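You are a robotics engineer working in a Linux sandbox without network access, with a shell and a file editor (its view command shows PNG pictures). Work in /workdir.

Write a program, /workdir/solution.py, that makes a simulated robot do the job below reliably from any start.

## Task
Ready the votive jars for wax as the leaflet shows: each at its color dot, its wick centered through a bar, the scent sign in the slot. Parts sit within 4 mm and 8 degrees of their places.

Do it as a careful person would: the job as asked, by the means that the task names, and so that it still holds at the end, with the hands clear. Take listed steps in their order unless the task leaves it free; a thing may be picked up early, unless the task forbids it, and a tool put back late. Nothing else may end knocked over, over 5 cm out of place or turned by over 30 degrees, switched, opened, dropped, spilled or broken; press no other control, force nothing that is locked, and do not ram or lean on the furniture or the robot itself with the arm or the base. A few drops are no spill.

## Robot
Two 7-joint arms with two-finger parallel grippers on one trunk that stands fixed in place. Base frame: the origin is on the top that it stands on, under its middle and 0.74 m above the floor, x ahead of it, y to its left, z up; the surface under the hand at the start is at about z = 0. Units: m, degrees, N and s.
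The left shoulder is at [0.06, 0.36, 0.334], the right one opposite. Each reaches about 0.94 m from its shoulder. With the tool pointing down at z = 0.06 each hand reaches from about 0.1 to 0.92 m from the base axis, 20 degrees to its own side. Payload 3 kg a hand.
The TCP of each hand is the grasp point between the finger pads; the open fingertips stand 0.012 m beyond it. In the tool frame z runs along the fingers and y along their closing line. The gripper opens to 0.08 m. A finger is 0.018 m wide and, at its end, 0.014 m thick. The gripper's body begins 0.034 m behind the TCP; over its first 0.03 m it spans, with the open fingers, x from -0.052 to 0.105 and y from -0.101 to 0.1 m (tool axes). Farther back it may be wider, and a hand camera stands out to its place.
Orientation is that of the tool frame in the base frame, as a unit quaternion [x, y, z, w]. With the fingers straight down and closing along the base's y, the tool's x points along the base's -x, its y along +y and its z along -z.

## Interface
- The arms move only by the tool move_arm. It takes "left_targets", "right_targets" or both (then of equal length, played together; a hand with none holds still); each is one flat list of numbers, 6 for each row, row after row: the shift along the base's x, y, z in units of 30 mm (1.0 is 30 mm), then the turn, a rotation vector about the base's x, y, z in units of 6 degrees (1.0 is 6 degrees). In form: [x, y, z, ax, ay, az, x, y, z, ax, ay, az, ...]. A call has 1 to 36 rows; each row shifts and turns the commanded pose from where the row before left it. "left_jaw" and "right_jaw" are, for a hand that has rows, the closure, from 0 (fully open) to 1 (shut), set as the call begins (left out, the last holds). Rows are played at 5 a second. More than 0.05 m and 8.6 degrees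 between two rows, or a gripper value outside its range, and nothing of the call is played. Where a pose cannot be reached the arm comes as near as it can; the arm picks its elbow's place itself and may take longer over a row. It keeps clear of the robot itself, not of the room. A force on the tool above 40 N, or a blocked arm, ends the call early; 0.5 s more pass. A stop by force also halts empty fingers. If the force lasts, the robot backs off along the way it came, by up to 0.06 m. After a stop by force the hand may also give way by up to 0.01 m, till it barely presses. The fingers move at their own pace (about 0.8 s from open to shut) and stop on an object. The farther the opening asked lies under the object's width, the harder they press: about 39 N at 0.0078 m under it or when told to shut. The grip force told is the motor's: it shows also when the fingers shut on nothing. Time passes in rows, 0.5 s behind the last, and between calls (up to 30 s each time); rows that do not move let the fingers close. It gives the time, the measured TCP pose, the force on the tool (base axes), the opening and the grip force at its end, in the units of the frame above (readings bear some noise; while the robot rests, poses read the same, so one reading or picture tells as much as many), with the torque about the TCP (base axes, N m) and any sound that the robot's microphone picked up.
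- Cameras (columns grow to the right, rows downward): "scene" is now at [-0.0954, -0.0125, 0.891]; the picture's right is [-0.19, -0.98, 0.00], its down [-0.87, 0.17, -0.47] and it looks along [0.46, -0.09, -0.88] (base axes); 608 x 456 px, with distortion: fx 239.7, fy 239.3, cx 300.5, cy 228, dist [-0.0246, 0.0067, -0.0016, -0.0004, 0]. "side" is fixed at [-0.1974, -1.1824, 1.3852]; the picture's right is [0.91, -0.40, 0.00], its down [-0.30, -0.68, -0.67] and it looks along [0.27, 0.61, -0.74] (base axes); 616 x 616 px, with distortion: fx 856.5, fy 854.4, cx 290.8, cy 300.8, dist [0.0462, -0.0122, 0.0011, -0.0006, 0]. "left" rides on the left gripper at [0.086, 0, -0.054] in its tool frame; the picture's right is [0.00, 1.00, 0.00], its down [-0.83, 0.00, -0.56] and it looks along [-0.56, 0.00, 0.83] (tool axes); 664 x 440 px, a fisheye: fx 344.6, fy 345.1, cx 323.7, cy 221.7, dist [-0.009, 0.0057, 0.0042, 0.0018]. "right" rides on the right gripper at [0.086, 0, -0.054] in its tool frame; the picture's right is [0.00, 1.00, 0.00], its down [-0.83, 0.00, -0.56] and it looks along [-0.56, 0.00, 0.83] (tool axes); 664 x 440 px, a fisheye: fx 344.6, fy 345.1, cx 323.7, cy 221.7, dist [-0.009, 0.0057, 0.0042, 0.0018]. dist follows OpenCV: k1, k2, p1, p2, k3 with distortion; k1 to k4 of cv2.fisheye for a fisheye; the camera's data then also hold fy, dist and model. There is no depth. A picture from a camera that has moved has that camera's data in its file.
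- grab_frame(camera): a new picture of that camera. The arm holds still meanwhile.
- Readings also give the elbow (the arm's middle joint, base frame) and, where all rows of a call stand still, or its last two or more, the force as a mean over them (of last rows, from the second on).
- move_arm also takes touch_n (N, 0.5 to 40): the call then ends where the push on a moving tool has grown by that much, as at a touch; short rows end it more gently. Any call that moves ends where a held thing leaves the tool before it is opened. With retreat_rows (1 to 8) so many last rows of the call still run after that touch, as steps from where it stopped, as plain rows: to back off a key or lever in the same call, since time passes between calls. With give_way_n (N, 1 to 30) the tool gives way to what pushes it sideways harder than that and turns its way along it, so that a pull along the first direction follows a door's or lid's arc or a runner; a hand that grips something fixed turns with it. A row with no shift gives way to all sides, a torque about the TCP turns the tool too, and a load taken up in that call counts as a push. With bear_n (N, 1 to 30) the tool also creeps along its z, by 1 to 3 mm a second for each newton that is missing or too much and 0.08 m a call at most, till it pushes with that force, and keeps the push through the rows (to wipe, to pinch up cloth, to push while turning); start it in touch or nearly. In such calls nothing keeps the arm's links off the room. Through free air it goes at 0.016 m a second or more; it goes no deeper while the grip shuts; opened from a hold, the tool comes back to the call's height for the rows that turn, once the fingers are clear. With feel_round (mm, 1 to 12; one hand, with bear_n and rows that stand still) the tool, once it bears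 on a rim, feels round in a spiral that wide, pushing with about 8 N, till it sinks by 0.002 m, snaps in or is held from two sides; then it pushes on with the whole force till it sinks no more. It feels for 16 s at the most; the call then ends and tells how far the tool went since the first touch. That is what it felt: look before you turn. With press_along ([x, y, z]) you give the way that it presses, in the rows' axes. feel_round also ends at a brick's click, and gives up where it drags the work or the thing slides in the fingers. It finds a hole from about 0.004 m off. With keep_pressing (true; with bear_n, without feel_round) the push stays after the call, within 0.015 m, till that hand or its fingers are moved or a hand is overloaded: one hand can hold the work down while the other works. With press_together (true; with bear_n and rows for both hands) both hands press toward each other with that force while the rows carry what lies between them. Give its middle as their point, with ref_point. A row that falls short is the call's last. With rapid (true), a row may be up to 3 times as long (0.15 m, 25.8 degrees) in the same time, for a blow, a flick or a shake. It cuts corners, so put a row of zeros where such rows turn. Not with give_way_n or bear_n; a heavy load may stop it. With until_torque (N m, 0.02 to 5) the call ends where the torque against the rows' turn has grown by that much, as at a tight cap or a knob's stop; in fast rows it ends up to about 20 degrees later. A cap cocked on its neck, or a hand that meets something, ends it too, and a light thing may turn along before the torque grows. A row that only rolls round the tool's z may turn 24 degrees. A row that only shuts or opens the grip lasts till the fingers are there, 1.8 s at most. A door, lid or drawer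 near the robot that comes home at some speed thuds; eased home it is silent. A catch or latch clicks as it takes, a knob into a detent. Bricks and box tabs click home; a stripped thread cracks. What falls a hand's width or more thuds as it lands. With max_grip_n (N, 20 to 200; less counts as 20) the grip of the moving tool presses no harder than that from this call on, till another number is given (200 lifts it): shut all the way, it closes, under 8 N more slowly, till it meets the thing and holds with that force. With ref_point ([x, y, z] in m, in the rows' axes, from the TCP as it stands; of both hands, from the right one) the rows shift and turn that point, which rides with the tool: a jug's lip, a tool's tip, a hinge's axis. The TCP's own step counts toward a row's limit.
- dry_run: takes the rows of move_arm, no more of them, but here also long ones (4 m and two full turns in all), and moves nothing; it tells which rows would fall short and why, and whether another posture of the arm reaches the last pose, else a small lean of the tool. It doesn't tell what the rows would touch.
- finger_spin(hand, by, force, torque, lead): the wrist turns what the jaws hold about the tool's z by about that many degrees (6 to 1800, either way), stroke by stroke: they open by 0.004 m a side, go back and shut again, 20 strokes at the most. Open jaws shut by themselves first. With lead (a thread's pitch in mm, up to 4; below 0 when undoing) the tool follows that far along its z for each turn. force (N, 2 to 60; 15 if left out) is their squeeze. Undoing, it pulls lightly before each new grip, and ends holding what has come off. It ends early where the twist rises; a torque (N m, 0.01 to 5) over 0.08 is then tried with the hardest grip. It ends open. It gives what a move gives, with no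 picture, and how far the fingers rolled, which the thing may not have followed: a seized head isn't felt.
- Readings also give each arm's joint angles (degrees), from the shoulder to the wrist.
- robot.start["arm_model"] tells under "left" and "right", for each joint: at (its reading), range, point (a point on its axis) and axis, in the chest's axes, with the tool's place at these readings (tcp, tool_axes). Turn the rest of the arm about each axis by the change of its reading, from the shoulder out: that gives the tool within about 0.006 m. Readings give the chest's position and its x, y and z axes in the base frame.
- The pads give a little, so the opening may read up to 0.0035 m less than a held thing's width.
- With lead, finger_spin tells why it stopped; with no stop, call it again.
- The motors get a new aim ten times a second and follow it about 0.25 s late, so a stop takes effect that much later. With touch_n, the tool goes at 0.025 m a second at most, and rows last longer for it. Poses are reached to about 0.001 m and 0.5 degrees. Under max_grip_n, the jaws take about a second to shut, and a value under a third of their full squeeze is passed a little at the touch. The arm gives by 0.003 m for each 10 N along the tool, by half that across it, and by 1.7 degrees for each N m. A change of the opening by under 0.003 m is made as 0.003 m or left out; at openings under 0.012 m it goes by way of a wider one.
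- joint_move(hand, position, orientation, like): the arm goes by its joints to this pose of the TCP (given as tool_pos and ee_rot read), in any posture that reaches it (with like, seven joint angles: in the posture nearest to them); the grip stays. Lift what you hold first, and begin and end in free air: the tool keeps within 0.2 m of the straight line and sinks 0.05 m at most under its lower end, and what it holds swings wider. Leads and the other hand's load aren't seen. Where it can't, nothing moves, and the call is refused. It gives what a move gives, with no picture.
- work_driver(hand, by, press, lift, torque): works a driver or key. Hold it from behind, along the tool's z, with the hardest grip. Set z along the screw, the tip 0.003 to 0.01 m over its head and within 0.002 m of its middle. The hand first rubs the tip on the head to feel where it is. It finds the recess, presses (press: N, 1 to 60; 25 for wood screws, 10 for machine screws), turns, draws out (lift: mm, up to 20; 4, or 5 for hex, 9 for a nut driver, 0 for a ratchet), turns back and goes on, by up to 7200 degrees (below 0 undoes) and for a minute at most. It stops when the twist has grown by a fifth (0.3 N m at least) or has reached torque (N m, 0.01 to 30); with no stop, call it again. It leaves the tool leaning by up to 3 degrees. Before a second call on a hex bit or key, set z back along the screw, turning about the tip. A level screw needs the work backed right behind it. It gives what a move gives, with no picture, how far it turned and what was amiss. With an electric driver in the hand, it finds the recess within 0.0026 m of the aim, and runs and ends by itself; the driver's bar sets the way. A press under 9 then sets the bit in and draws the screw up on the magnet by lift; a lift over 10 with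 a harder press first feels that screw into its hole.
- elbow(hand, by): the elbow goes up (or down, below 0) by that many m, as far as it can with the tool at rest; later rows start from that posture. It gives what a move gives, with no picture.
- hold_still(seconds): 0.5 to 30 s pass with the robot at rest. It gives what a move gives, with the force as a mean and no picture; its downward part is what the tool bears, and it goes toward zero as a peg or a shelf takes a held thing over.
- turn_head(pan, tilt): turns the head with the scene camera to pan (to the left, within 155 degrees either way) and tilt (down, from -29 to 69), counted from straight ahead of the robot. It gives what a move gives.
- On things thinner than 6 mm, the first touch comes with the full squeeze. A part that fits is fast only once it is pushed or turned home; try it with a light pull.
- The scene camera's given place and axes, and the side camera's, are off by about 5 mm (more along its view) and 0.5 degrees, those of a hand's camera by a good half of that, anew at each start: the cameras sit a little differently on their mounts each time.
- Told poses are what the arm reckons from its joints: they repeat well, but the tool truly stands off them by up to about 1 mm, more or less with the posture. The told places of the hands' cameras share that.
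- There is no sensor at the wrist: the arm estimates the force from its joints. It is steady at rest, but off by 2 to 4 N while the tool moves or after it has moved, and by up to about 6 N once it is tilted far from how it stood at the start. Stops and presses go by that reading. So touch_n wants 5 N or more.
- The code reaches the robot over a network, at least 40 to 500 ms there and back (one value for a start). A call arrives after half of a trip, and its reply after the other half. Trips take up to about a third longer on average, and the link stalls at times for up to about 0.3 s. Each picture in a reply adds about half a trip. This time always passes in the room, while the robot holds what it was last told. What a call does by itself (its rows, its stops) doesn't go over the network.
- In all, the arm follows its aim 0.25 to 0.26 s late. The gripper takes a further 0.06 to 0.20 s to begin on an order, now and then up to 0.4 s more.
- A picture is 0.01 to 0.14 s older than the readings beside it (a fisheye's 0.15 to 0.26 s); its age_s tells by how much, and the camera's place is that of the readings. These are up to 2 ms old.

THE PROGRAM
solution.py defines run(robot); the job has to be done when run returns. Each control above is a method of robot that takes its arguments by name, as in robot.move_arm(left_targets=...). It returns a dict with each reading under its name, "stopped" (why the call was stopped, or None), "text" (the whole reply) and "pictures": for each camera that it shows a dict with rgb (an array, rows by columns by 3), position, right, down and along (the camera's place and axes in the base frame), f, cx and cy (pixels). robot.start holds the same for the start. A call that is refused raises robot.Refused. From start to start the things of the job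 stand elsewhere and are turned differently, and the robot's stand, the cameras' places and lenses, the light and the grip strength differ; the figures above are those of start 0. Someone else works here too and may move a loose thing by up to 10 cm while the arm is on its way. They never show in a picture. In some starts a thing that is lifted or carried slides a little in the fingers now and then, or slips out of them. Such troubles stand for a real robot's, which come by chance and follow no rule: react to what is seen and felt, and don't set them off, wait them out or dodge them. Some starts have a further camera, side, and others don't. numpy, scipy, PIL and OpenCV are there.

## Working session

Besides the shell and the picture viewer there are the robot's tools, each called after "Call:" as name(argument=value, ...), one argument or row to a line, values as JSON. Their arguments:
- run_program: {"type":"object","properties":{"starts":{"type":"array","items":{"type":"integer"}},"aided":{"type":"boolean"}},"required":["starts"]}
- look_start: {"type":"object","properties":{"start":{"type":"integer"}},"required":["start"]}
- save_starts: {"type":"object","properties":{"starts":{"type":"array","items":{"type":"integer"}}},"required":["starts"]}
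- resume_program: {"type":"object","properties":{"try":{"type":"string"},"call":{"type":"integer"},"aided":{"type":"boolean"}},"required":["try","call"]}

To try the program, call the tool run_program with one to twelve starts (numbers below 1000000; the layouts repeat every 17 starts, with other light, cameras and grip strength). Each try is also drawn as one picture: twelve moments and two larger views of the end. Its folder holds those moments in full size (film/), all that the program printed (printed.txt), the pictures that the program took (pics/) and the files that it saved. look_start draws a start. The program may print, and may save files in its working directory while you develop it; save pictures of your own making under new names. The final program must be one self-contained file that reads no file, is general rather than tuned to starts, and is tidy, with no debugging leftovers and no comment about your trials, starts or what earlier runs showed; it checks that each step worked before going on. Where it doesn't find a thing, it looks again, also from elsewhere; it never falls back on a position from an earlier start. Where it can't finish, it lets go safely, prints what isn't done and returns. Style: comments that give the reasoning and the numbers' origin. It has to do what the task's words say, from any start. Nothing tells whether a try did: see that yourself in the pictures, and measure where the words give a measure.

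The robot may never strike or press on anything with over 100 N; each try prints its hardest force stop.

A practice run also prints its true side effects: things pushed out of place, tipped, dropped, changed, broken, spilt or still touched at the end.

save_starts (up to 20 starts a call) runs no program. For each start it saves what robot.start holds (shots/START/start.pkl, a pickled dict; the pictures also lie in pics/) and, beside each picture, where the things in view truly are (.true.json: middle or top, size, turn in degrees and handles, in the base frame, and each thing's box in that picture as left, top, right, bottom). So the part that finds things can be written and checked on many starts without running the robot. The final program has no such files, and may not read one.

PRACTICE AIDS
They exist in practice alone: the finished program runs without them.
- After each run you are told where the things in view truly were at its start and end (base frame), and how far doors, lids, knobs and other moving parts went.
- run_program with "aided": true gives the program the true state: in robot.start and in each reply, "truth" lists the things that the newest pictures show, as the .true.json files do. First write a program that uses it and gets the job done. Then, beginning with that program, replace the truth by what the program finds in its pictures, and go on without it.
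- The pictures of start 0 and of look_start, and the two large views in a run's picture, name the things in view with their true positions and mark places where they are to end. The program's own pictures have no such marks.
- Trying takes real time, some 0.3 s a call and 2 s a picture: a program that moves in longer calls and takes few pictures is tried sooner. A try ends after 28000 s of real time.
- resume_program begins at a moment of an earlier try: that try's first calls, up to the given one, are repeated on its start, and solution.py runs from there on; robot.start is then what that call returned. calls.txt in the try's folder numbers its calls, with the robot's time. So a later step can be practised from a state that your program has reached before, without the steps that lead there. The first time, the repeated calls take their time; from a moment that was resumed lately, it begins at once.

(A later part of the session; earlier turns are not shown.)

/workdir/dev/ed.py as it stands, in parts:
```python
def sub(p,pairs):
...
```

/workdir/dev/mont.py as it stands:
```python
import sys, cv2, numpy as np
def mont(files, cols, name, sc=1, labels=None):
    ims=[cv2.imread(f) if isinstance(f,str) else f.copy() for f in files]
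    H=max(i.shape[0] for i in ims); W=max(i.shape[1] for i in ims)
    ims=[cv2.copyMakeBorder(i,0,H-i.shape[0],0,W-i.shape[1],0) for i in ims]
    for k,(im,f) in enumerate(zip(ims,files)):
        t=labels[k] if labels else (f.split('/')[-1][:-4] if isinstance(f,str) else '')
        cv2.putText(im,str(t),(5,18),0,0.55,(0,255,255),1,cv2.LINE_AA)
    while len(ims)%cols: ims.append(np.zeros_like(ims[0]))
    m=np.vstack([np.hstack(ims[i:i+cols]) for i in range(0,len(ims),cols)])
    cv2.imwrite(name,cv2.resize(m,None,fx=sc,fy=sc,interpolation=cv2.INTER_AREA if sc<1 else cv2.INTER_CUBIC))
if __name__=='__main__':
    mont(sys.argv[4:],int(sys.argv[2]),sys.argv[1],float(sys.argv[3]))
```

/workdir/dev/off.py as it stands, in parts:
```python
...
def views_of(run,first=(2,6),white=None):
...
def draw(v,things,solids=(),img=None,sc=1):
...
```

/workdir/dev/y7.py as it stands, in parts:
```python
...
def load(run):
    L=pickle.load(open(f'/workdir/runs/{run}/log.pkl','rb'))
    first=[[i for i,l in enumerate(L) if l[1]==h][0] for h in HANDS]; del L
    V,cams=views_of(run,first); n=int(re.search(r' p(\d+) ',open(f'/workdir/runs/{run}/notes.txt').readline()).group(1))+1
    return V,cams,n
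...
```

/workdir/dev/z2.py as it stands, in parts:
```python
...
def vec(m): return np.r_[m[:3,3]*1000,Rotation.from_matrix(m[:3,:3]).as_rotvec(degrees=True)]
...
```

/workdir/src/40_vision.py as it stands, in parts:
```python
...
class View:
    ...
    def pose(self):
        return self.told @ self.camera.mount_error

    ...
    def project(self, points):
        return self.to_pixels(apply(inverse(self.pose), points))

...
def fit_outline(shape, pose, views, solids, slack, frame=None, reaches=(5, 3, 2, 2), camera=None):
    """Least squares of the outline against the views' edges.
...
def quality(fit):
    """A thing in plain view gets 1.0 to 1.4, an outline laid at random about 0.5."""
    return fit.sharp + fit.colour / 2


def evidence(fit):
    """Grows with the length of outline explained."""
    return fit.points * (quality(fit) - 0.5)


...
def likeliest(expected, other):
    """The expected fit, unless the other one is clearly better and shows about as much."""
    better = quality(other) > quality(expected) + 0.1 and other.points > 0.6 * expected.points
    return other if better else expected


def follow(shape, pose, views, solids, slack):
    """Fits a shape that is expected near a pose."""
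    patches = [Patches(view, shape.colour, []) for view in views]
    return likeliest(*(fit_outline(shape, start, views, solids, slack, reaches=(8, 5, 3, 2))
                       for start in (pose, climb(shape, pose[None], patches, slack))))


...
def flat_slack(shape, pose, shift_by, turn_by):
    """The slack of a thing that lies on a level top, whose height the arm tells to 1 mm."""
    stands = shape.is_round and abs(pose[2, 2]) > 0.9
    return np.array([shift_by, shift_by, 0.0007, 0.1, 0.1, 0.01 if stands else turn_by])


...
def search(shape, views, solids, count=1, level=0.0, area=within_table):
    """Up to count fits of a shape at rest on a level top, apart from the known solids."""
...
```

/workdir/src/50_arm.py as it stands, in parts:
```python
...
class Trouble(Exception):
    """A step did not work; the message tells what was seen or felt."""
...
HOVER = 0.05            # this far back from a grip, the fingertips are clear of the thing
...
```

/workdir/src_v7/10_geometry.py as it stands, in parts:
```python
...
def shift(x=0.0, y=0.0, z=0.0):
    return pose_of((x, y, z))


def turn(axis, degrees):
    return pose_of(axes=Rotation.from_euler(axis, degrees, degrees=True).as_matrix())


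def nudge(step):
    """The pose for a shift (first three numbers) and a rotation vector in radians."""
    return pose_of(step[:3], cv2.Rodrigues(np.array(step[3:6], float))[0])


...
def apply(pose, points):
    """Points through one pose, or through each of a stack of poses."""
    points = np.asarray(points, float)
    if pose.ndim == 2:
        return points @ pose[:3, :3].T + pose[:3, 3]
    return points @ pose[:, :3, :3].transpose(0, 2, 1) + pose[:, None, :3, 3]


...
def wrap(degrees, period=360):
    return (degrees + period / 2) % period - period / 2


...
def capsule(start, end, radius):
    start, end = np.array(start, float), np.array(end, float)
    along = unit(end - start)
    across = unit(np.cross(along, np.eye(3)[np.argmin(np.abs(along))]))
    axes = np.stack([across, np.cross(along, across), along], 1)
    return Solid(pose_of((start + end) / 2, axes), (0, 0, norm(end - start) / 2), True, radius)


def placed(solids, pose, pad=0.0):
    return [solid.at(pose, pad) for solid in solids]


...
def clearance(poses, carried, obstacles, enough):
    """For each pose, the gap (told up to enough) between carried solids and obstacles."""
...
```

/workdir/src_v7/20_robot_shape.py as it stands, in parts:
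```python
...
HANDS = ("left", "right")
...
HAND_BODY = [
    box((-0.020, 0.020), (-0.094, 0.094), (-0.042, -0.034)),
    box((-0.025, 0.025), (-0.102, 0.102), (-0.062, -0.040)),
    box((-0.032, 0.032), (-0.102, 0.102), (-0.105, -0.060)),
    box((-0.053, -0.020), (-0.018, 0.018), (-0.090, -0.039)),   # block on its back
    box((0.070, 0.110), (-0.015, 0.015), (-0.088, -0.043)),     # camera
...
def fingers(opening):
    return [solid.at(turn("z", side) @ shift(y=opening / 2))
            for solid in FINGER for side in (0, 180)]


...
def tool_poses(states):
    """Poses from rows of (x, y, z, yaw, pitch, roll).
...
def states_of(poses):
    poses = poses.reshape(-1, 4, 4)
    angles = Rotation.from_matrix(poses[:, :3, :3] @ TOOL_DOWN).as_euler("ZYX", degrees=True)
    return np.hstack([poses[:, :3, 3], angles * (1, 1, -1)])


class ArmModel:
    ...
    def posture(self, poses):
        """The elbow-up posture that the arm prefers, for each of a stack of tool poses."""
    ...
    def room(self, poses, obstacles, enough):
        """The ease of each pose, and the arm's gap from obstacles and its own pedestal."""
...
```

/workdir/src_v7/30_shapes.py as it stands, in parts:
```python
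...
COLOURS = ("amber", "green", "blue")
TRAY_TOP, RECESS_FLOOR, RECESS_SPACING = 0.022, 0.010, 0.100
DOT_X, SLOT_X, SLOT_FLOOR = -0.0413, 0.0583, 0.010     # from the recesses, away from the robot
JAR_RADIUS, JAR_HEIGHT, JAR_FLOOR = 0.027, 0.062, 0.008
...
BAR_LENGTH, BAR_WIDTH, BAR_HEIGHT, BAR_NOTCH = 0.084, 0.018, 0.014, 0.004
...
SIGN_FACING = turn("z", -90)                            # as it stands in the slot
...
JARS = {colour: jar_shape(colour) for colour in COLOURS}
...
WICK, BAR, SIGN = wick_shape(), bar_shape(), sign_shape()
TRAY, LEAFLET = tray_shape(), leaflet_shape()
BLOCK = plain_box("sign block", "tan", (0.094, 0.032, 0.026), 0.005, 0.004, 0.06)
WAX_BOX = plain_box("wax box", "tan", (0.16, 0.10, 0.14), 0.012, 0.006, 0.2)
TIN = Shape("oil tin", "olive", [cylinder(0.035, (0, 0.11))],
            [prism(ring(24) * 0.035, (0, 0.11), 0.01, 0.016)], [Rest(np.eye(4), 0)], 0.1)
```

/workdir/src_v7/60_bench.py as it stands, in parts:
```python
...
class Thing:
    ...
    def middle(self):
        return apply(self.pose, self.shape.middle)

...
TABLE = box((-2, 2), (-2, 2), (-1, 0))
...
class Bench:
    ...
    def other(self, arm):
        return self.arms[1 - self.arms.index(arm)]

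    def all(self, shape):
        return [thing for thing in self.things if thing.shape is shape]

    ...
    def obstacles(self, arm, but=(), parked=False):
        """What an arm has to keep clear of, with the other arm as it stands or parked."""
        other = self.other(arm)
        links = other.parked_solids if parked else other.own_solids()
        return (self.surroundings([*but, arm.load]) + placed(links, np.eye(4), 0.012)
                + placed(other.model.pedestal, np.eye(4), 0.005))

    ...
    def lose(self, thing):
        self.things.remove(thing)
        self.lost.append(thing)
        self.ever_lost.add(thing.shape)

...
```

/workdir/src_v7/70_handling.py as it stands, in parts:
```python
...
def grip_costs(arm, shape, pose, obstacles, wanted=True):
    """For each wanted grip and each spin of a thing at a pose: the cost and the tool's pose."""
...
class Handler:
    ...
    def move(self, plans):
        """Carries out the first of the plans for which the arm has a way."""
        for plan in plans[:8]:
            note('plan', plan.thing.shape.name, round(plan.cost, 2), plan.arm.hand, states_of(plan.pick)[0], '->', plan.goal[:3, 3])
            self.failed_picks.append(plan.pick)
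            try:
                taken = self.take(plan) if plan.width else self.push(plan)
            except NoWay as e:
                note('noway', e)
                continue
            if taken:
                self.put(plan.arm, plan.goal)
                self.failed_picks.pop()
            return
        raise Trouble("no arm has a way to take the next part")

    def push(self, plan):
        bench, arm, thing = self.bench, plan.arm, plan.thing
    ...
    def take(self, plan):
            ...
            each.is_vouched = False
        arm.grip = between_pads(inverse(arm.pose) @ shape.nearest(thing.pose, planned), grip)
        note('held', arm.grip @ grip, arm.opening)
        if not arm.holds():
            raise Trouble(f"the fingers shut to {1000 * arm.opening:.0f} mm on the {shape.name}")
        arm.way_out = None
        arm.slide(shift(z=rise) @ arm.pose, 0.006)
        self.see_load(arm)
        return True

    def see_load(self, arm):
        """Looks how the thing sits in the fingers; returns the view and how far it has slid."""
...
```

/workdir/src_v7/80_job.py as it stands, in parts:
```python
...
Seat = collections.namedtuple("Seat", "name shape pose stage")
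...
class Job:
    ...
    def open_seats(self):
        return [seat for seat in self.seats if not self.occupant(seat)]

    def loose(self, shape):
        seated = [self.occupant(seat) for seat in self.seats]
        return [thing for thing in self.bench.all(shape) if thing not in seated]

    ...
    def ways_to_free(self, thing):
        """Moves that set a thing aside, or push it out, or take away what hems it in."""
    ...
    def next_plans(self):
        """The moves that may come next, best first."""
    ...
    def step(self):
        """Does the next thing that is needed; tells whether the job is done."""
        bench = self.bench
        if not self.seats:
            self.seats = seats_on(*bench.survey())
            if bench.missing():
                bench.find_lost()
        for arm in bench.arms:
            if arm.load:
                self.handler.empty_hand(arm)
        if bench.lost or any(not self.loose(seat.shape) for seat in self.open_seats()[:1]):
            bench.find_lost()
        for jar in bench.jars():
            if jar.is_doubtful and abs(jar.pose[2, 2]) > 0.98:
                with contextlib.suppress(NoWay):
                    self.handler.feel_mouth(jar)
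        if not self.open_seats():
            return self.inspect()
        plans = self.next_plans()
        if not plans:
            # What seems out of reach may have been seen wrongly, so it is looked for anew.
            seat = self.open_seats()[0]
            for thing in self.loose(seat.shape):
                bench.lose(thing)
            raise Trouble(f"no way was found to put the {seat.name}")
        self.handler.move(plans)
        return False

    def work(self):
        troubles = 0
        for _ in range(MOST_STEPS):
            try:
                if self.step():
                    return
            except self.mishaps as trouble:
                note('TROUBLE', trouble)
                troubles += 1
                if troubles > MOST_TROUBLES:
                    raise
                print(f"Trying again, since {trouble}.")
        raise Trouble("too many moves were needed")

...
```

View /workdir/runs/032_start68/film.png

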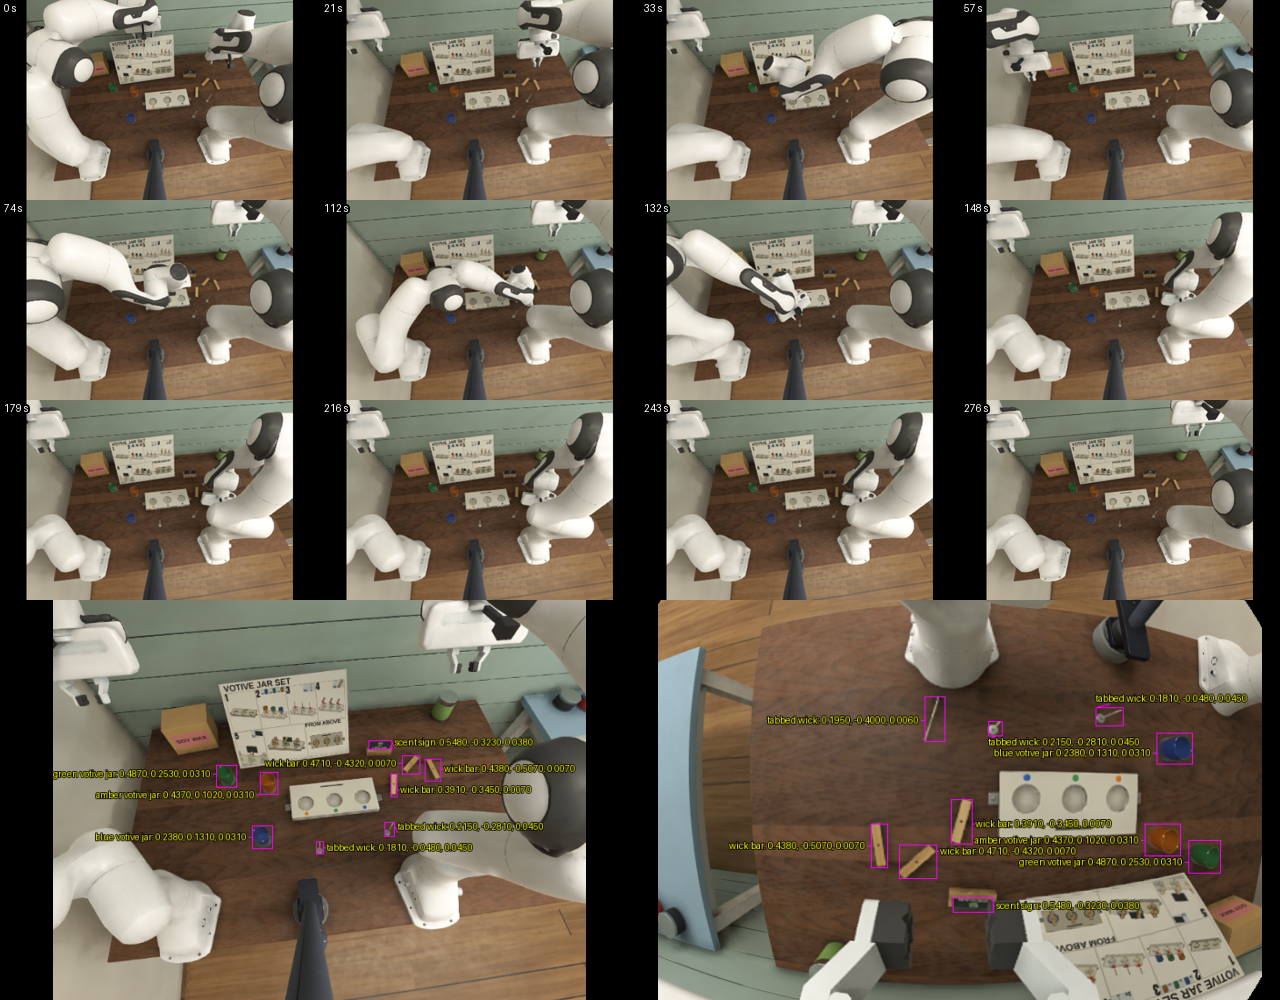

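Call:
save_starts(
  starts=[17,51,68,69,70,71,72,73,74,75,76,77,78,79,80,81,82,83,84,85],
)

```text
shots/17: start.pkl, pics/000_scene.true.json, pics/000_right.true.json, pics/000_left.true.json, pics/000_side.true.json
shots/51: start.pkl, pics/000_scene.true.json, pics/000_right.true.json, pics/000_left.true.json, pics/000_side.true.json
shots/68: start.pkl, pics/000_scene.true.json, pics/000_right.true.json, pics/000_left.true.json, pics/000_side.true.json
shots/69: start.pkl, pics/000_scene.true.json, pics/000_right.true.json, pics/000_left.true.json, pics/000_side.true.json
shots/70: start.pkl, pics/000_scene.true.json, pics/000_right.true.json, pics/000_left.true.json, pics/000_side.true.json
shots/71: start.pkl, pics/000_scene.true.json, pics/000_right.true.json, pics/000_left.true.json, pics/000_side.true.json
shots/72: start.pkl, pics/000_scene.true.json, pics/000_right.true.json, pics/000_left.true.json, pics/000_side.true.json
shots/73: start.pkl, pics/000_scene.true.json, pics/000_right.true.json, pics/000_left.true.json, pics/000_side.true.json
shots/74: start.pkl, pics/000_scene.true.json, pics/000_right.true.json, pics/000_left.true.json, pics/000_side.true.json
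shots/75: start.pkl, pics/000_scene.true.json, pics/000_right.true.json, pics/000_left.true.json, pics/000_side.true.json
shots/76: start.pkl, pics/000_scene.true.json, pics/000_right.true.json, pics/000_left.true.json, pics/000_side.true.json
shots/77: start.pkl, pics/000_scene.true.json, pics/000_right.true.json, pics/000_left.true.json, pics/000_side.true.json
shots/78: start.pkl, pics/000_scene.true.json, pics/000_right.true.json, pics/000_left.true.json, pics/000_side.true.json
shots/79: start.pkl, pics/000_scene.true.json, pics/000_right.true.json, pics/000_left.true.json, pics/000_side.true.json
shots/80: start.pkl, pics/000_scene.true.json, pics/000_right.true.json, pics/000_left.true.json, pics/000_side.true.json
shots/81: start.pkl, pics/000_scene.true.json, pics/000_right.true.json, pics/000_left.true.json, pics/000_side.true.json
shots/82: start.pkl, pics/000_scene.true.json, pics/000_right.true.json, pics/000_left.true.json, pics/000_side.true.json
shots/83: start.pkl, pics/000_scene.true.json, pics/000_right.true.json, pics/000_left.true.json, pics/000_side.true.json
shots/84: start.pkl, pics/000_scene.true.json, pics/000_right.true.json, pics/000_left.true.json, pics/000_side.true.json
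shots/85: start.pkl, pics/000_scene.true.json, pics/000_right.true.json, pics/000_left.true.json, pics/000_side.true.json
```

```bash
cd /workdir; ls shots | tr '\n' ' '; ls shots/68 shots/68/pics; cat > dev/y8.py <<'EOF'
import glob,json,re,sys
for d in sorted(glob.glob('/workdir/shots/*'),key=lambda d:(int(d.split('/')[-1])%17,int(d.split('/')[-1]))):
    T={}
    for f in glob.glob(d+'/pics/*.true.json'):
        j=json.load(open(f)); j=j if isinstance(j,list) else j.get('things',j)
        for t in j: T[t['name'],tuple(t['centre'])]=t
    n=int(d.split('/')[-1]); W=[t for t in T.values() if 'tabbed' in t['name']]
    odd=[(t['name'],t['centre'],t['tilt']) for t in T.values() if t.get('tilt',0)>2 and 'leaflet' not in t['name']]
    if odd or n%17==0 or len(W)<3 and '-v' in sys.argv: print(n,n%17,len(T),[t['centre'][:2] for t in W],odd)
EOF
python3 dev/y8.py
```

```text
0 1 10 11 12 13 14 15 16 17 2 3 4 5 51 6 68 69 7 70 71 72 73 74 75 76 77 78 79 8 80 81 82 83 84 85 9 shots/68:
pics
start.pkl

shots/68/pics:
000_left.json
000_left.png
000_left.true.json
000_right.json
000_right.png
000_right.true.json
000_scene.json
000_scene.png
000_scene.true.json
000_side.json
000_side.png
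000_side.true.json
0 0 13 [[0.215, -0.281], [0.319, -0.404], [0.195, -0.4]] [('tabbed wick', [0.195, -0.4, 0.006], 96)]
17 0 13 [[0.215, -0.281], [0.319, -0.404], [0.195, -0.4]] [('tabbed wick', [0.195, -0.4, 0.006], 96)]
51 0 14 [[0.215, -0.281], [0.319, -0.404], [0.195, -0.4]] [('tabbed wick', [0.195, -0.4, 0.006], 96)]
68 0 13 [[0.215, -0.281], [0.319, -0.404], [0.195, -0.4]] [('tabbed wick', [0.195, -0.4, 0.006], 96)]
85 0 13 [[0.215, -0.281], [0.319, -0.404], [0.195, -0.4]] [('tabbed wick', [0.195, -0.4, 0.006], 96)]
10 10 13 [[0.23, -0.012], [0.13, 0.01], [0.241, -0.153]] [('wick bar', [0.354, 0.008, 0.009], 11)]
78 10 13 [[0.23, -0.012], [0.13, 0.01], [0.241, -0.153]] [('wick bar', [0.354, 0.008, 0.009], 11)]
```

```bash
cd /workdir/runs; ls -d *start0 *start17 *start34 *start51 2>/dev/null | tr '\n' ' '; sed 's/ cpu[0-9]*//' 024_start34/notes.txt | cut -c1-170 | sed -n 9,42p; cd ../dev; cat m1.py | head -20; python3 m1.py 032_start68 16
```

```text
007_start0 009_start0 013_start0 014_start0 016_start0 024_start34 [68 p14 86s] found wick err[-0.3 -1.8 0.6] t0/0 s0.96c0.71n160
[68 p14 86s] found wick err[ 0.1 -2.1 0.5] t0/0 s0.96c0.56n167
[68 p14 86s] found wick err[-0.8 -2. 0.8] t95/96 s0.91c0.59n154
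[68 p14 86s] later wick [ 0.1942 -0.402 0.0068] inf
[68 p14 86s] plan wick 0.78 left [ 0.3188 -0.4058 0.0816 -104.9818 -29.9738 0.0574] -> [ 0.16 -0.1378 0. ]
[73 p15 122s] refit wick err[-0.6 -2.2 -0.2] t0/0 s0.96c0.58n55 
[73 p15 122s] refit bar err[ 0.1 -0.4 0.6] y0.1 t0/0 s0.96c0.63n70 
[73 p15 122s] refit bar err[-0.7 0.3 1. ] y-0.1 t0/0 s0.96c0.81n68 
[73 p15 122s] refit bar err[ 0. -0.1 1.4] y0.3 t0/0 s1.00c1.00n23 
[73 p15 122s] refit wick err[-0.4 -1.7 0.6] t95/96 s0.89c0.57n57 
[77 p16 127s] refit wick err[-0.5 -2.1 0. ] t0/0 s0.78c-0.01n55 
[79 p16 132s] held [-0.8 0. 0.3 -0. 0.3 -0. ] 0.0029
[82 p17 134s] load wick err[ 0.2 -3.5 -0.2] t0/0 s0.90c0.18n49 [ 0.4 -1.5 0.1 0.2 0.5 -0.1] 0.0029
[86 p18 142s] load wick err[-1. -2.5 -0.9] t0/0 s0.96c0.29n49 [-0.1 -0. 0.1 -0.1 0.1 0.1] 0.0029
[87 p18 143s] down [-1. 2.2 13.1] None [0.7, -1.1, 1.4]
[88 p18 145s] down [ 0.3 0.6 10.2] None [1.8, -0.3, 1.5]
[89 p18 146s] down [-0.1 -0.9 6.6] None [3.3, -0.7, 6.7]
[90 p18 147s] down [ 0.2 -1. 6.6] stopped in row 3 (le [0.9, -0.8, 1.4]
[94 p19 152s] refit wick err[-0.2 -1.3 -0.3] t0/0 s0.36c0.39n55 s0.93c0.39n55 
[94 p19 152s] later wick [ 0.1946 -0.4017 0.0066] inf
[94 p19 152s] plan wick 11.77 right [ 0.2076 -0.406 0.0169 -18.5191 45.3585 0.1902] -> [ 0.1483 -0.0495 0.01 ]
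[101 p20 176s] refit wick err[ 0.1 -1.4 1.2] t95/96 s0.86c0.64n56 
[101 p20 176s] refit wick err[0.6 1.7 0.8] t0/0 s1.00c0.97n27 
[101 p20 176s] refit wick err[ 0.6 -0.1 0.9] t0/0 s1.00c0.99n46 
[104 p21 181s] refit wick err[ 0.5 -1.1 1.3] t95/96 s0.94c0.60n50 
[105 p21 184s] held [ 1.5 0. -0.5 -0. 0.3 0. ] 0.002
[108 p22 187s] load wick err[ 1.1 -0.5 1.5] t95/96 s0.97c0.48n36 [-0.7 -0.9 -0.4 0. -0.4 -0. ] 0.002
[112 p23 194s] load wick err[ 0.9 -0.7 2.2] t96/97 s0.97c0.44n36 [-0. 0. -0. -0.1 0. 0.1] 0.002
[113 p23 196s] down [ 1.3 0.7 11.8] None [0.9, -2.5, 0.4]
[114 p23 197s] down [ 0.3 0.7 10.7] None [1.2, -2.9, -0.2]
[115 p23 199s] down [-0.9 0.4 7.9] stopped in row 3 (ri [0.8, -2.3, 0.3]
[120 p24 205s] refit wick err[-0. -1.5 0.2] t95/96 s0.88c0.65n56 
[120 p24 205s] later wick [ 0.178 -0.0195 0.0062] inf
[120 p24 205s] plan wick 5.49 left [ 0.1837 -0.0138 0.0168 -135.0744 -25.3563 -0.0074] -> [0.18 0.0222 0. ]
import pickle,sys,numpy as np,cv2
run=sys.argv[1]; idx=[int(a) for a in sys.argv[2:]]
L=pickle.load(open(f'/workdir/runs/{run}/log.pkl','rb'))
ims=[]
for i in idx:
    im=np.ascontiguousarray(L[i][2]['rgb']).copy(); cv2.putText(im,str(i),(5,25),0,0.8,(255,0,0),2); ims.append(im)
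while len(ims)%2: ims.append(ims[0]*0)
m=np.vstack([np.hstack(ims[k:k+2]) for k in range(0,len(ims),2)])
cv2.imwrite('/workdir/v/m.png',m[:,:,::-1])
```

View /workdir/v/m.png

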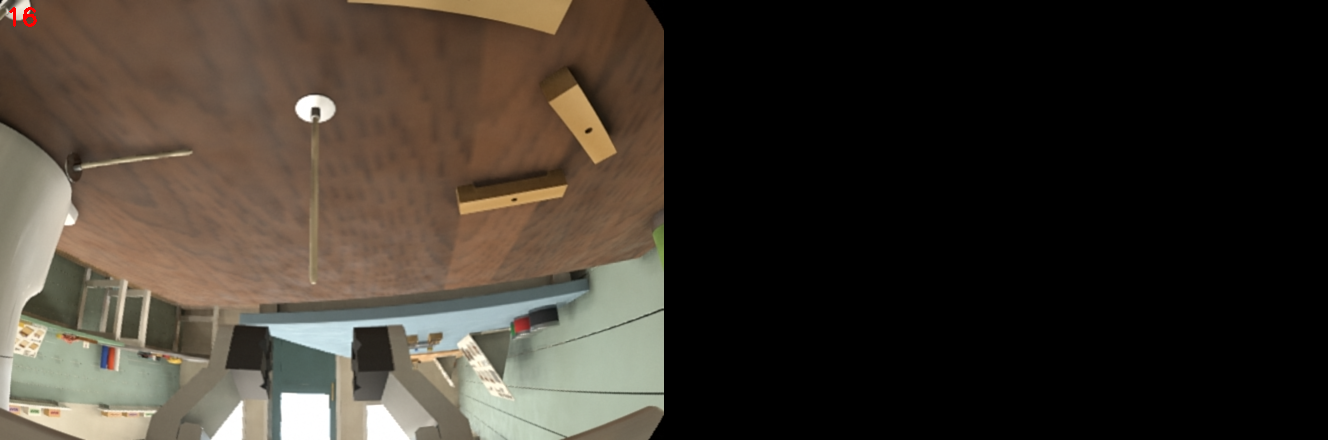

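```bash
cd /workdir/dev; cat > y9.py <<'EOF'
from z2 import *
run='032_start68'; V,cams=views_of(run,(0,8)); 
for h in HANDS:
    own=[v for v in V[:16] if v.hand==h]
    fit=fit_outline(TRAY,shift(0.35,-0.12),own,[],np.array([.01,.01,1e-5,.05,.05,3]),reaches=(10,7,4,3,2,2),camera=cams[h]); print(fit.sharp,vec(fit.pose))
f=search(WICK,[v for i,v in enumerate(V[:16]) if i%8<4],placed(TRAY.solids,fit.pose),3); p=[x.pose for x in f if x.pose[2,2]<0.5][0]
v=V[16]; a=fit_outline(WICK,p,[v],[],flat_slack(WICK,p,.0015,1.5),reaches=(6,4,3,2)); b=follow(WICK,p,[v],[],flat_slack(WICK,p,.005,5))
print(vec(p),vec(a.pose),a[1:],vec(b.pose),b[1:])
x,y=v.project(apply(p,WICK.middle)).astype(int); sc=4; x0,y0=max(0,x-90),max(0,y-70)
ims=[draw(v,[(WICK,q.pose)],sc=sc)[y0*sc:(y0+140)*sc,x0*sc:(x0+180)*sc] for q in (a,b)]
cv2.imwrite('../v/m2.png',np.hstack(ims))
EOF
python3 y9.py
```

```text
1.0 [ 349.318 -119.998    0.002    0.007    0.008    0.019]
0.9977460555972952 [ 349.192 -119.803    0.003    0.005    0.011    0.034]
[ 150.949 -386.438   10.      15.326   94.347  -13.977] [ 151.588 -387.415   10.078   15.296   94.349  -13.95 ] (np.float64(0.8596491228070176), np.float32(0.56123275), 57) [ 151.66  -387.441   10.047   15.336   94.345  -13.987] (np.float64(0.8421052631578947), np.float32(0.5594669), 57)
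```

```bash
cd /workdir/dev; cat > pl.py <<'EOF'
# offline planning harness from a saved start's truth
from off import *
import json
class Fake:
    Refused=type('R',(Exception,),{})
    def __init__(s,n): s.start=pickle.load(open(f'/workdir/shots/{n}/start.pkl','rb'))
KEYS={'tabbed':WICK,'wick bar':BAR,'scent sign':SIGN,'sign block':BLOCK,'scent oil':TIN,'soy':WAX_BOX,**{c:JARS[c] for c in COLOURS}}
def job_of(n,tray):
    job=Job(Fake(n)); b=job.bench; T={}
    for f in glob.glob(f'/workdir/shots/{n}/pics/*.true.json'):
        j=json.load(open(f)); j=j if isinstance(j,list) else j.get('things',j)
        for t in j: T[t['name'],tuple(t['centre'])]=t
    b.tray=Thing(TRAY,shift(*tray)); b.things=[b.tray]
    for t in T.values():
        if t['name']=='leaflet': b.things.append(Thing(LEAFLET,shift(*t['centre'][:2])@turn('z',t['yaw']+90)@shift(-0.0965)))
        for k,s in KEYS.items():
            if t['name'].startswith(k) and t['tilt']<20:
                b.things.append(Thing(s,shift(*t['centre'])@turn('z',t['yaw'])@shift(*-np.array((0,0,0.007) if s is BAR else s.middle))))
                if s.grips: b.known_ys.append(t['centre'][1])
    for a in b.arms:
        ang=[0,-20,0,105,0,85,0]; a.parked_solids=[]
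        P=a.parking_pose; post=a.model.posture(P[None])
        a.parked_solids=placed(HAND_BODY+fingers(0),P)+[capsule(c,c+(0,0,1e-3),r) for c,r in zip(post['centres'][0],post['radii'])]+[capsule(a.model.shoulder-(0,0,.07),a.model.shoulder,0.09)]
        a.pose=P
    y=RECESS_SPACING*np.array([1,0,-1]); seats=[]
    for c,yy in zip(COLOURS,y):
        jar=b.tray.pose@shift(0,yy,RECESS_FLOOR)
        seats+=[Seat(c,JARS[c],jar,0),Seat('w'+c,WICK,jar@shift(z=JAR_FLOOR),1),Seat('b'+c,BAR,jar@shift(z=JAR_HEIGHT-BAR_NOTCH),2)]
    job.seats=sorted(seats+[Seat('s',SIGN,b.tray.pose@shift(SLOT_X,0,SLOT_FLOOR)@SIGN_FACING,3)],key=lambda s:s.stage)
    return job
def show(p): return f"{p.thing.shape.name} {p.cost:.1f} {p.arm.hand} {np.round(states_of(p.pick)[0],3)} -> {np.round(p.goal[:3,3],3)} up{p.goal[2,2]:.1f}"
EOF
cat > y10.py <<'EOF'
from pl import *
job=job_of(68,(0.3492,-0.12)); b=job.bench
w=[t for t in b.all(WICK) if t.middle[0]>0.3][0]; w.pose=shift(0.181,-0.048)
P=nudge(np.r_[0.1525,-0.3860,0.010,np.radians([15.3,94.35,-13.95])]); t=Thing(WICK,P); b.things.append(t); print(t.middle)
for dx in (0,-0.003,-0.026):
    t.pose=shift(dx)@P; t0=time.time()
    for arm in b.arms:
        c,poses=grip_costs(arm,WICK,t.pose,b.obstacles(arm,[t],parked=True)); ok=np.argwhere(np.isfinite(c))
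        S=np.array([np.r_[states_of(poses[i,j])[0],c[i,j]] for i,j in ok]).reshape(-1,7)
        print(dx,arm.hand,len(ok)); print(np.round(S[np.argsort(S[:,6])][:40:4],3))
    plans=job.ways_to_free(t); print(len(plans),time.time()-t0)
    for p in plans[:5]: print('  ',show(p))
EOF
python3 y10.py
```

```text
[ 0.195 -0.4    0.006]
0 left 0
[]
0 right 4
[[  0.208  -0.404   0.016 -18.413  45.256  -0.007   1.735]]
8 15.16551685333252
   wick 10.8 right [  0.208  -0.404   0.016 -18.413  45.256  -0.007] -> [ 0.095 -0.167  0.01 ] up-0.1
   wick 11.4 right [  0.185  -0.397   0.018 -18.413  45.256  -0.007] -> [ 0.095 -0.167  0.01 ] up-0.1
   wick 11.8 right [  0.185  -0.397   0.018 -18.413  45.256  -0.007] -> [0.288 0.305 0.01 ] up-0.1
   wick 12.0 right [  0.208  -0.404   0.016 -18.413  45.256  -0.007] -> [ 0.36  -0.382  0.01 ] up-0.1
   wick 12.2 right [  0.184  -0.397   0.017 -18.413  45.256  -0.007] -> [0.288 0.305 0.01 ] up-0.1
-0.003 left 0
[]
-0.003 right 1
[[  0.205  -0.404   0.016 -18.413  45.256  -0.007   1.797]]
1 12.950263738632202
   wick 10.9 right [  0.205  -0.404   0.016 -18.413  45.256  -0.007] -> [ 0.095 -0.167  0.01 ] up-0.1
-0.026 left 0
[]
-0.026 right 1
[[  0.182  -0.404   0.016 -18.413  45.256  -0.007   2.524]]
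1 13.149638414382935
   wick 11.6 right [  0.182  -0.404   0.016 -18.413  45.256  -0.007] -> [ 0.095 -0.167  0.01 ] up-0.1
```

```bash
cd /workdir/dev; cat > y11.py <<'EOF'
from pl import *
job=job_of(68,(0.3492,-0.12)); b=job.bench
w=[t for t in b.all(WICK) if t.middle[0]>0.3][0]; w.pose=shift(0.181,-0.048)
P=nudge(np.r_[0.1525,-0.3860,0.010,np.radians([15.3,94.35,-13.95])]); t=Thing(WICK,P); b.things.append(t)
for arm in b.arms:
  ob=b.obstacles(arm,[t],parked=True); bare=[TABLE]
  for z in (0.048,0.068,0.08):
    c=apply(P,(0,0,z))
    for yaw in (-18.4,161.6):
      out=[]
      for pitch in range(-60,71,10):
        T=tool_poses((*c,yaw,pitch,0))[0]@shift(z=-0.011); T=np.array([T,T@shift(z=-HOVER),shift(z=0.02)@T])
        e,g=arm.model.room(T,ob,0.02); h=clearance(T,HAND_BODY,ob+arm.model.pedestal,0.02)
        if e.min()>-0.6 and min(g.min(),h.min())>-0.015: out.append(f'{pitch}:e{e.min():.1f} a{g.min()*1000:.0f} h{h.min()*1000:.0f}')
      if out: print(arm.hand,z,yaw,' | '.join(out))
for z in (0.024,0.048,0.068):
    G=[g for g in WICK.grips if abs((g.pose@shift(z=0.012))[2,3]-z)<0.006]
    print(z,[(round(states_of(P@g.pose)[0][4]),round(clearance((P@g.pose)[None],fingers(0.012),[TABLE],0.01)[0]*1000,1)) for g in G if -(P@g.pose)[2,2]>0.17 and abs(wrap(states_of(P@g.pose)[0][3]+18))<30])
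EOF
python3 y11.py
```

```text
right 0.048 -18.4 40:e0.0 a20 h10 | 50:e0.8 a20 h-3
right 0.068 -18.4 30:e-0.4 a20 h20 | 40:e0.4 a20 h8 | 50:e1.0 a20 h-5
right 0.08 -18.4 30:e-0.2 a20 h19 | 40:e0.6 a20 h7 | 50:e1.0 a20 h-6
0.024 [(-75, np.float64(-1.7)), (-75, np.float64(-1.3)), (-75, np.float64(-0.9)), (-75, np.float64(-0.5)), (-75, np.float64(-0.1)), (-65, np.float64(-1.6)), (-65, np.float64(-1.0)), (-65, np.float64(-0.3)), (-65, np.float64(0.3)), (-65, np.float64(0.9)), (-55, np.float64(-1.3)), (-55, np.float64(-0.4)), (-55, np.float64(0.5)), (-55, np.float64(1.3)), (-55, np.float64(2.2)), (-45, np.float64(-0.7)), (-45, np.float64(0.4)), (-45, np.float64(1.5)), (-45, np.float64(2.5)), (-45, np.float64(3.6)), (-35, np.float64(0.2)), (-35, np.float64(1.4)), (-35, np.float64(2.7)), (-35, np.float64(3.9)), (-35, np.float64(5.1)), (-25, np.float64(1.3)), (-25, np.float64(2.7)), (-25, np.float64(4.0)), (-25, np.float64(5.4)), (-15, np.float64(2.6)), (-15, np.float64(4.1)), (-15, np.float64(5.5)), (-5, np.float64(4.1)), (-5, np.float64(5.6)), (-5, np.float64(7.1)), (5, np.float64(4.0)), (5, np.float64(5.5)), (5, np.float64(7.0)), (15, np.float64(2.5)), (15, np.float64(4.0)), (15, np.float64(5.4)), (25, np.float64(1.2)), (25, np.float64(2.6)), (25, np.float64(4.0)), (35, np.float64(0.2)), (35, np.float64(1.4)), (35, np.float64(2.6)), (35, np.float64(3.8)), (45, np.float64(-0.7)), (45, np.float64(0.4)), (45, np.float64(1.4)), (45, np.float64(2.5)), (45, np.float64(3.5))]
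0.048 [(-45, np.float64(-0.7)), (-45, np.float64(0.3)), (-45, np.float64(1.4)), (-35, np.float64(-2.0)), (-35, np.float64(-0.8)), (-35, np.float64(0.5)), (-35, np.float64(1.7)), (-35, np.float64(2.9)), (-25, np.float64(-0.9)), (-25, np.float64(0.5)), (-25, np.float64(1.8)), (-25, np.float64(3.2)), (-15, np.float64(0.4)), (-15, np.float64(1.9)), (-15, np.float64(3.3)), (-5, np.float64(1.9)), (-5, np.float64(3.4)), (-5, np.float64(4.9)), (5, np.float64(1.8)), (5, np.float64(3.3)), (5, np.float64(4.8)), (15, np.float64(0.3)), (15, np.float64(1.8)), (15, np.float64(3.2)), (25, np.float64(-1.0)), (25, np.float64(0.4)), (25, np.float64(1.8)), (35, np.float64(-2.0)), (35, np.float64(-0.8)), (35, np.float64(0.4)), (35, np.float64(1.6)), (45, np.float64(-2.9)), (45, np.float64(-1.8)), (45, np.float64(-0.8)), (45, np.float64(0.3)), (45, np.float64(1.3)), (55, np.float64(-3.5)), (55, np.float64(-2.6)), (55, np.float64(-1.8)), (55, np.float64(-0.9)), (55, np.float64(-0.1)), (65, np.float64(-3.8)), (65, np.float64(-3.2)), (65, np.float64(-2.6)), (65, np.float64(-1.9)), (65, np.float64(-1.3)), (75, np.float64(-3.5)), (75, np.float64(-3.1)), (75, np.float64(-2.7)), (75, np.float64(-2.3))]
0.068 [(50, np.float64(-12.0)), (65, np.float64(-10.6)), (-45, np.float64(-4.7)), (-45, np.float64(-3.6)), (-45, np.float64(-2.6)), (-45, np.float64(-1.5)), (-45, np.float64(-0.4)), (-35, np.float64(-3.8)), (-35, np.float64(-2.6)), (-35, np.float64(-1.4)), (-35, np.float64(-0.1)), (-35, np.float64(1.1)), (-25, np.float64(-2.7)), (-25, np.float64(-1.4)), (-25, np.float64(0.0)), (-25, np.float64(1.4)), (-15, np.float64(-1.4)), (-15, np.float64(0.0)), (-15, np.float64(1.5)), (-5, np.float64(0.0)), (-5, np.float64(1.5)), (-5, np.float64(3.0)), (5, np.float64(-0.0)), (5, np.float64(1.5)), (5, np.float64(2.9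)), (15, np.float64(-1.5)), (15, np.float64(-0.0)), (15, np.float64(1.4)), (25, np.float64(-2.8)), (25, np.float64(-1.4)), (25, np.float64(-0.1)), (35, np.float64(-3.9)), (35, np.float64(-2.7)), (35, np.float64(-1.4)), (35, np.float64(-0.2)), (45, np.float64(-4.7)), (45, np.float64(-3.7)), (45, np.float64(-2.6)), (45, np.float64(-1.6)), (45, np.float64(-0.5)), (55, np.float64(-5.3)), (55, np.float64(-4.5)), (55, np.float64(-3.6)), (55, np.float64(-2.8)), (55, np.float64(-1.9)), (65, np.float64(-5.7)), (65, np.float64(-5.0)), (65, np.float64(-4.4)), (65, np.float64(-3.8)), (65, np.float64(-3.1)), (75, np.float64(-5.7)), (75, np.float64(-5.3)), (75, np.float64(-4.9)), (75, np.float64(-4.6)), (75, np.float64(-4.2))]
```

```bash
cd /workdir/dev; python3 - <<'EOF'
from ed import sub
sub('40_vision.py',[
('''    """The expected fit, unless the other one is clearly better and shows about as much."""
    better = quality(other) > quality(expected) + 0.1 and other.points > 0.6 * expected.points
    return other if better else expected
''','''    """The expected fit, unless the other one is clearly better, and not by hiding a poor part."""
    shows_enough = other.points > 0.6 * expected.points and evidence(other) > evidence(expected)
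    return other if shows_enough and quality(other) > quality(expected) + 0.1 else expected
'''),
])
sub('70_handling.py',[
('''        """Carries out the first of the plans for which the arm has a way."""
''','''        """Carries out the first of the plans for which the arm has a way; tells if it had one."""
'''),
('''            return
        raise Trouble("no arm has a way to take the next part")
''','''            return True
        return False
'''),
])
sub('80_job.py',[
(('        plans = self.next_plans()\n        if not plans:','    def work(self)'),'''        plans = self.next_plans()
        if not self.handler.move(plans):
            # What seems out of reach may have been seen wrongly, so it is looked for anew.
            things = [plans[0].thing] if plans else self.loose(self.open_seats()[0].shape)
            for thing in things:
                bench.lose(thing)
            name = (things or self.open_seats())[0].shape.name
            raise Trouble(f"no way was found to move the {name}")
        return False

'''),
])
EOF
sed -n '/def step/,/def work/p' ../src/80_job.py
```

```text
    def step(self):
        """Does the next thing that is needed; tells whether the job is done."""
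        bench = self.bench
        if not self.seats:
            self.seats = seats_on(*bench.survey())
            if bench.missing():
                bench.find_lost()
        for arm in bench.arms:
            if arm.load:
                self.handler.empty_hand(arm)
        if bench.lost or any(not self.loose(seat.shape) for seat in self.open_seats()[:1]):
            bench.find_lost()
        for jar in bench.jars():
            if jar.is_doubtful and abs(jar.pose[2, 2]) > 0.98:
                with contextlib.suppress(NoWay):
                    self.handler.feel_mouth(jar)
        if not self.open_seats():
            return self.inspect()
        plans = self.next_plans()
        if not self.handler.move(plans):
            # What seems out of reach may have been seen wrongly, so it is looked for anew.
            things = [plans[0].thing] if plans else self.loose(self.open_seats()[0].shape)
            for thing in things:
                bench.lose(thing)
            name = (things or self.open_seats())[0].shape.name
            raise Trouble(f"no way was found to move the {name}")
        return False

    def work(self):
```

```bash
cd /workdir/dev; python3 - <<'EOF'
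from ed import sub
sub('80_job.py',[
(('            things = [plans[0].thing] if plans','        return False\n\n    def work'),'''            seat = self.open_seats()[0]
            for thing in [plans[0].thing] if plans else self.loose(seat.shape):
                bench.lose(thing)
            raise Trouble(f"no way was found to put the {seat.name}")
'''),
])
EOF
bash build.sh; cd ..; cp -r src src_v8
```

```text
(no output)
```

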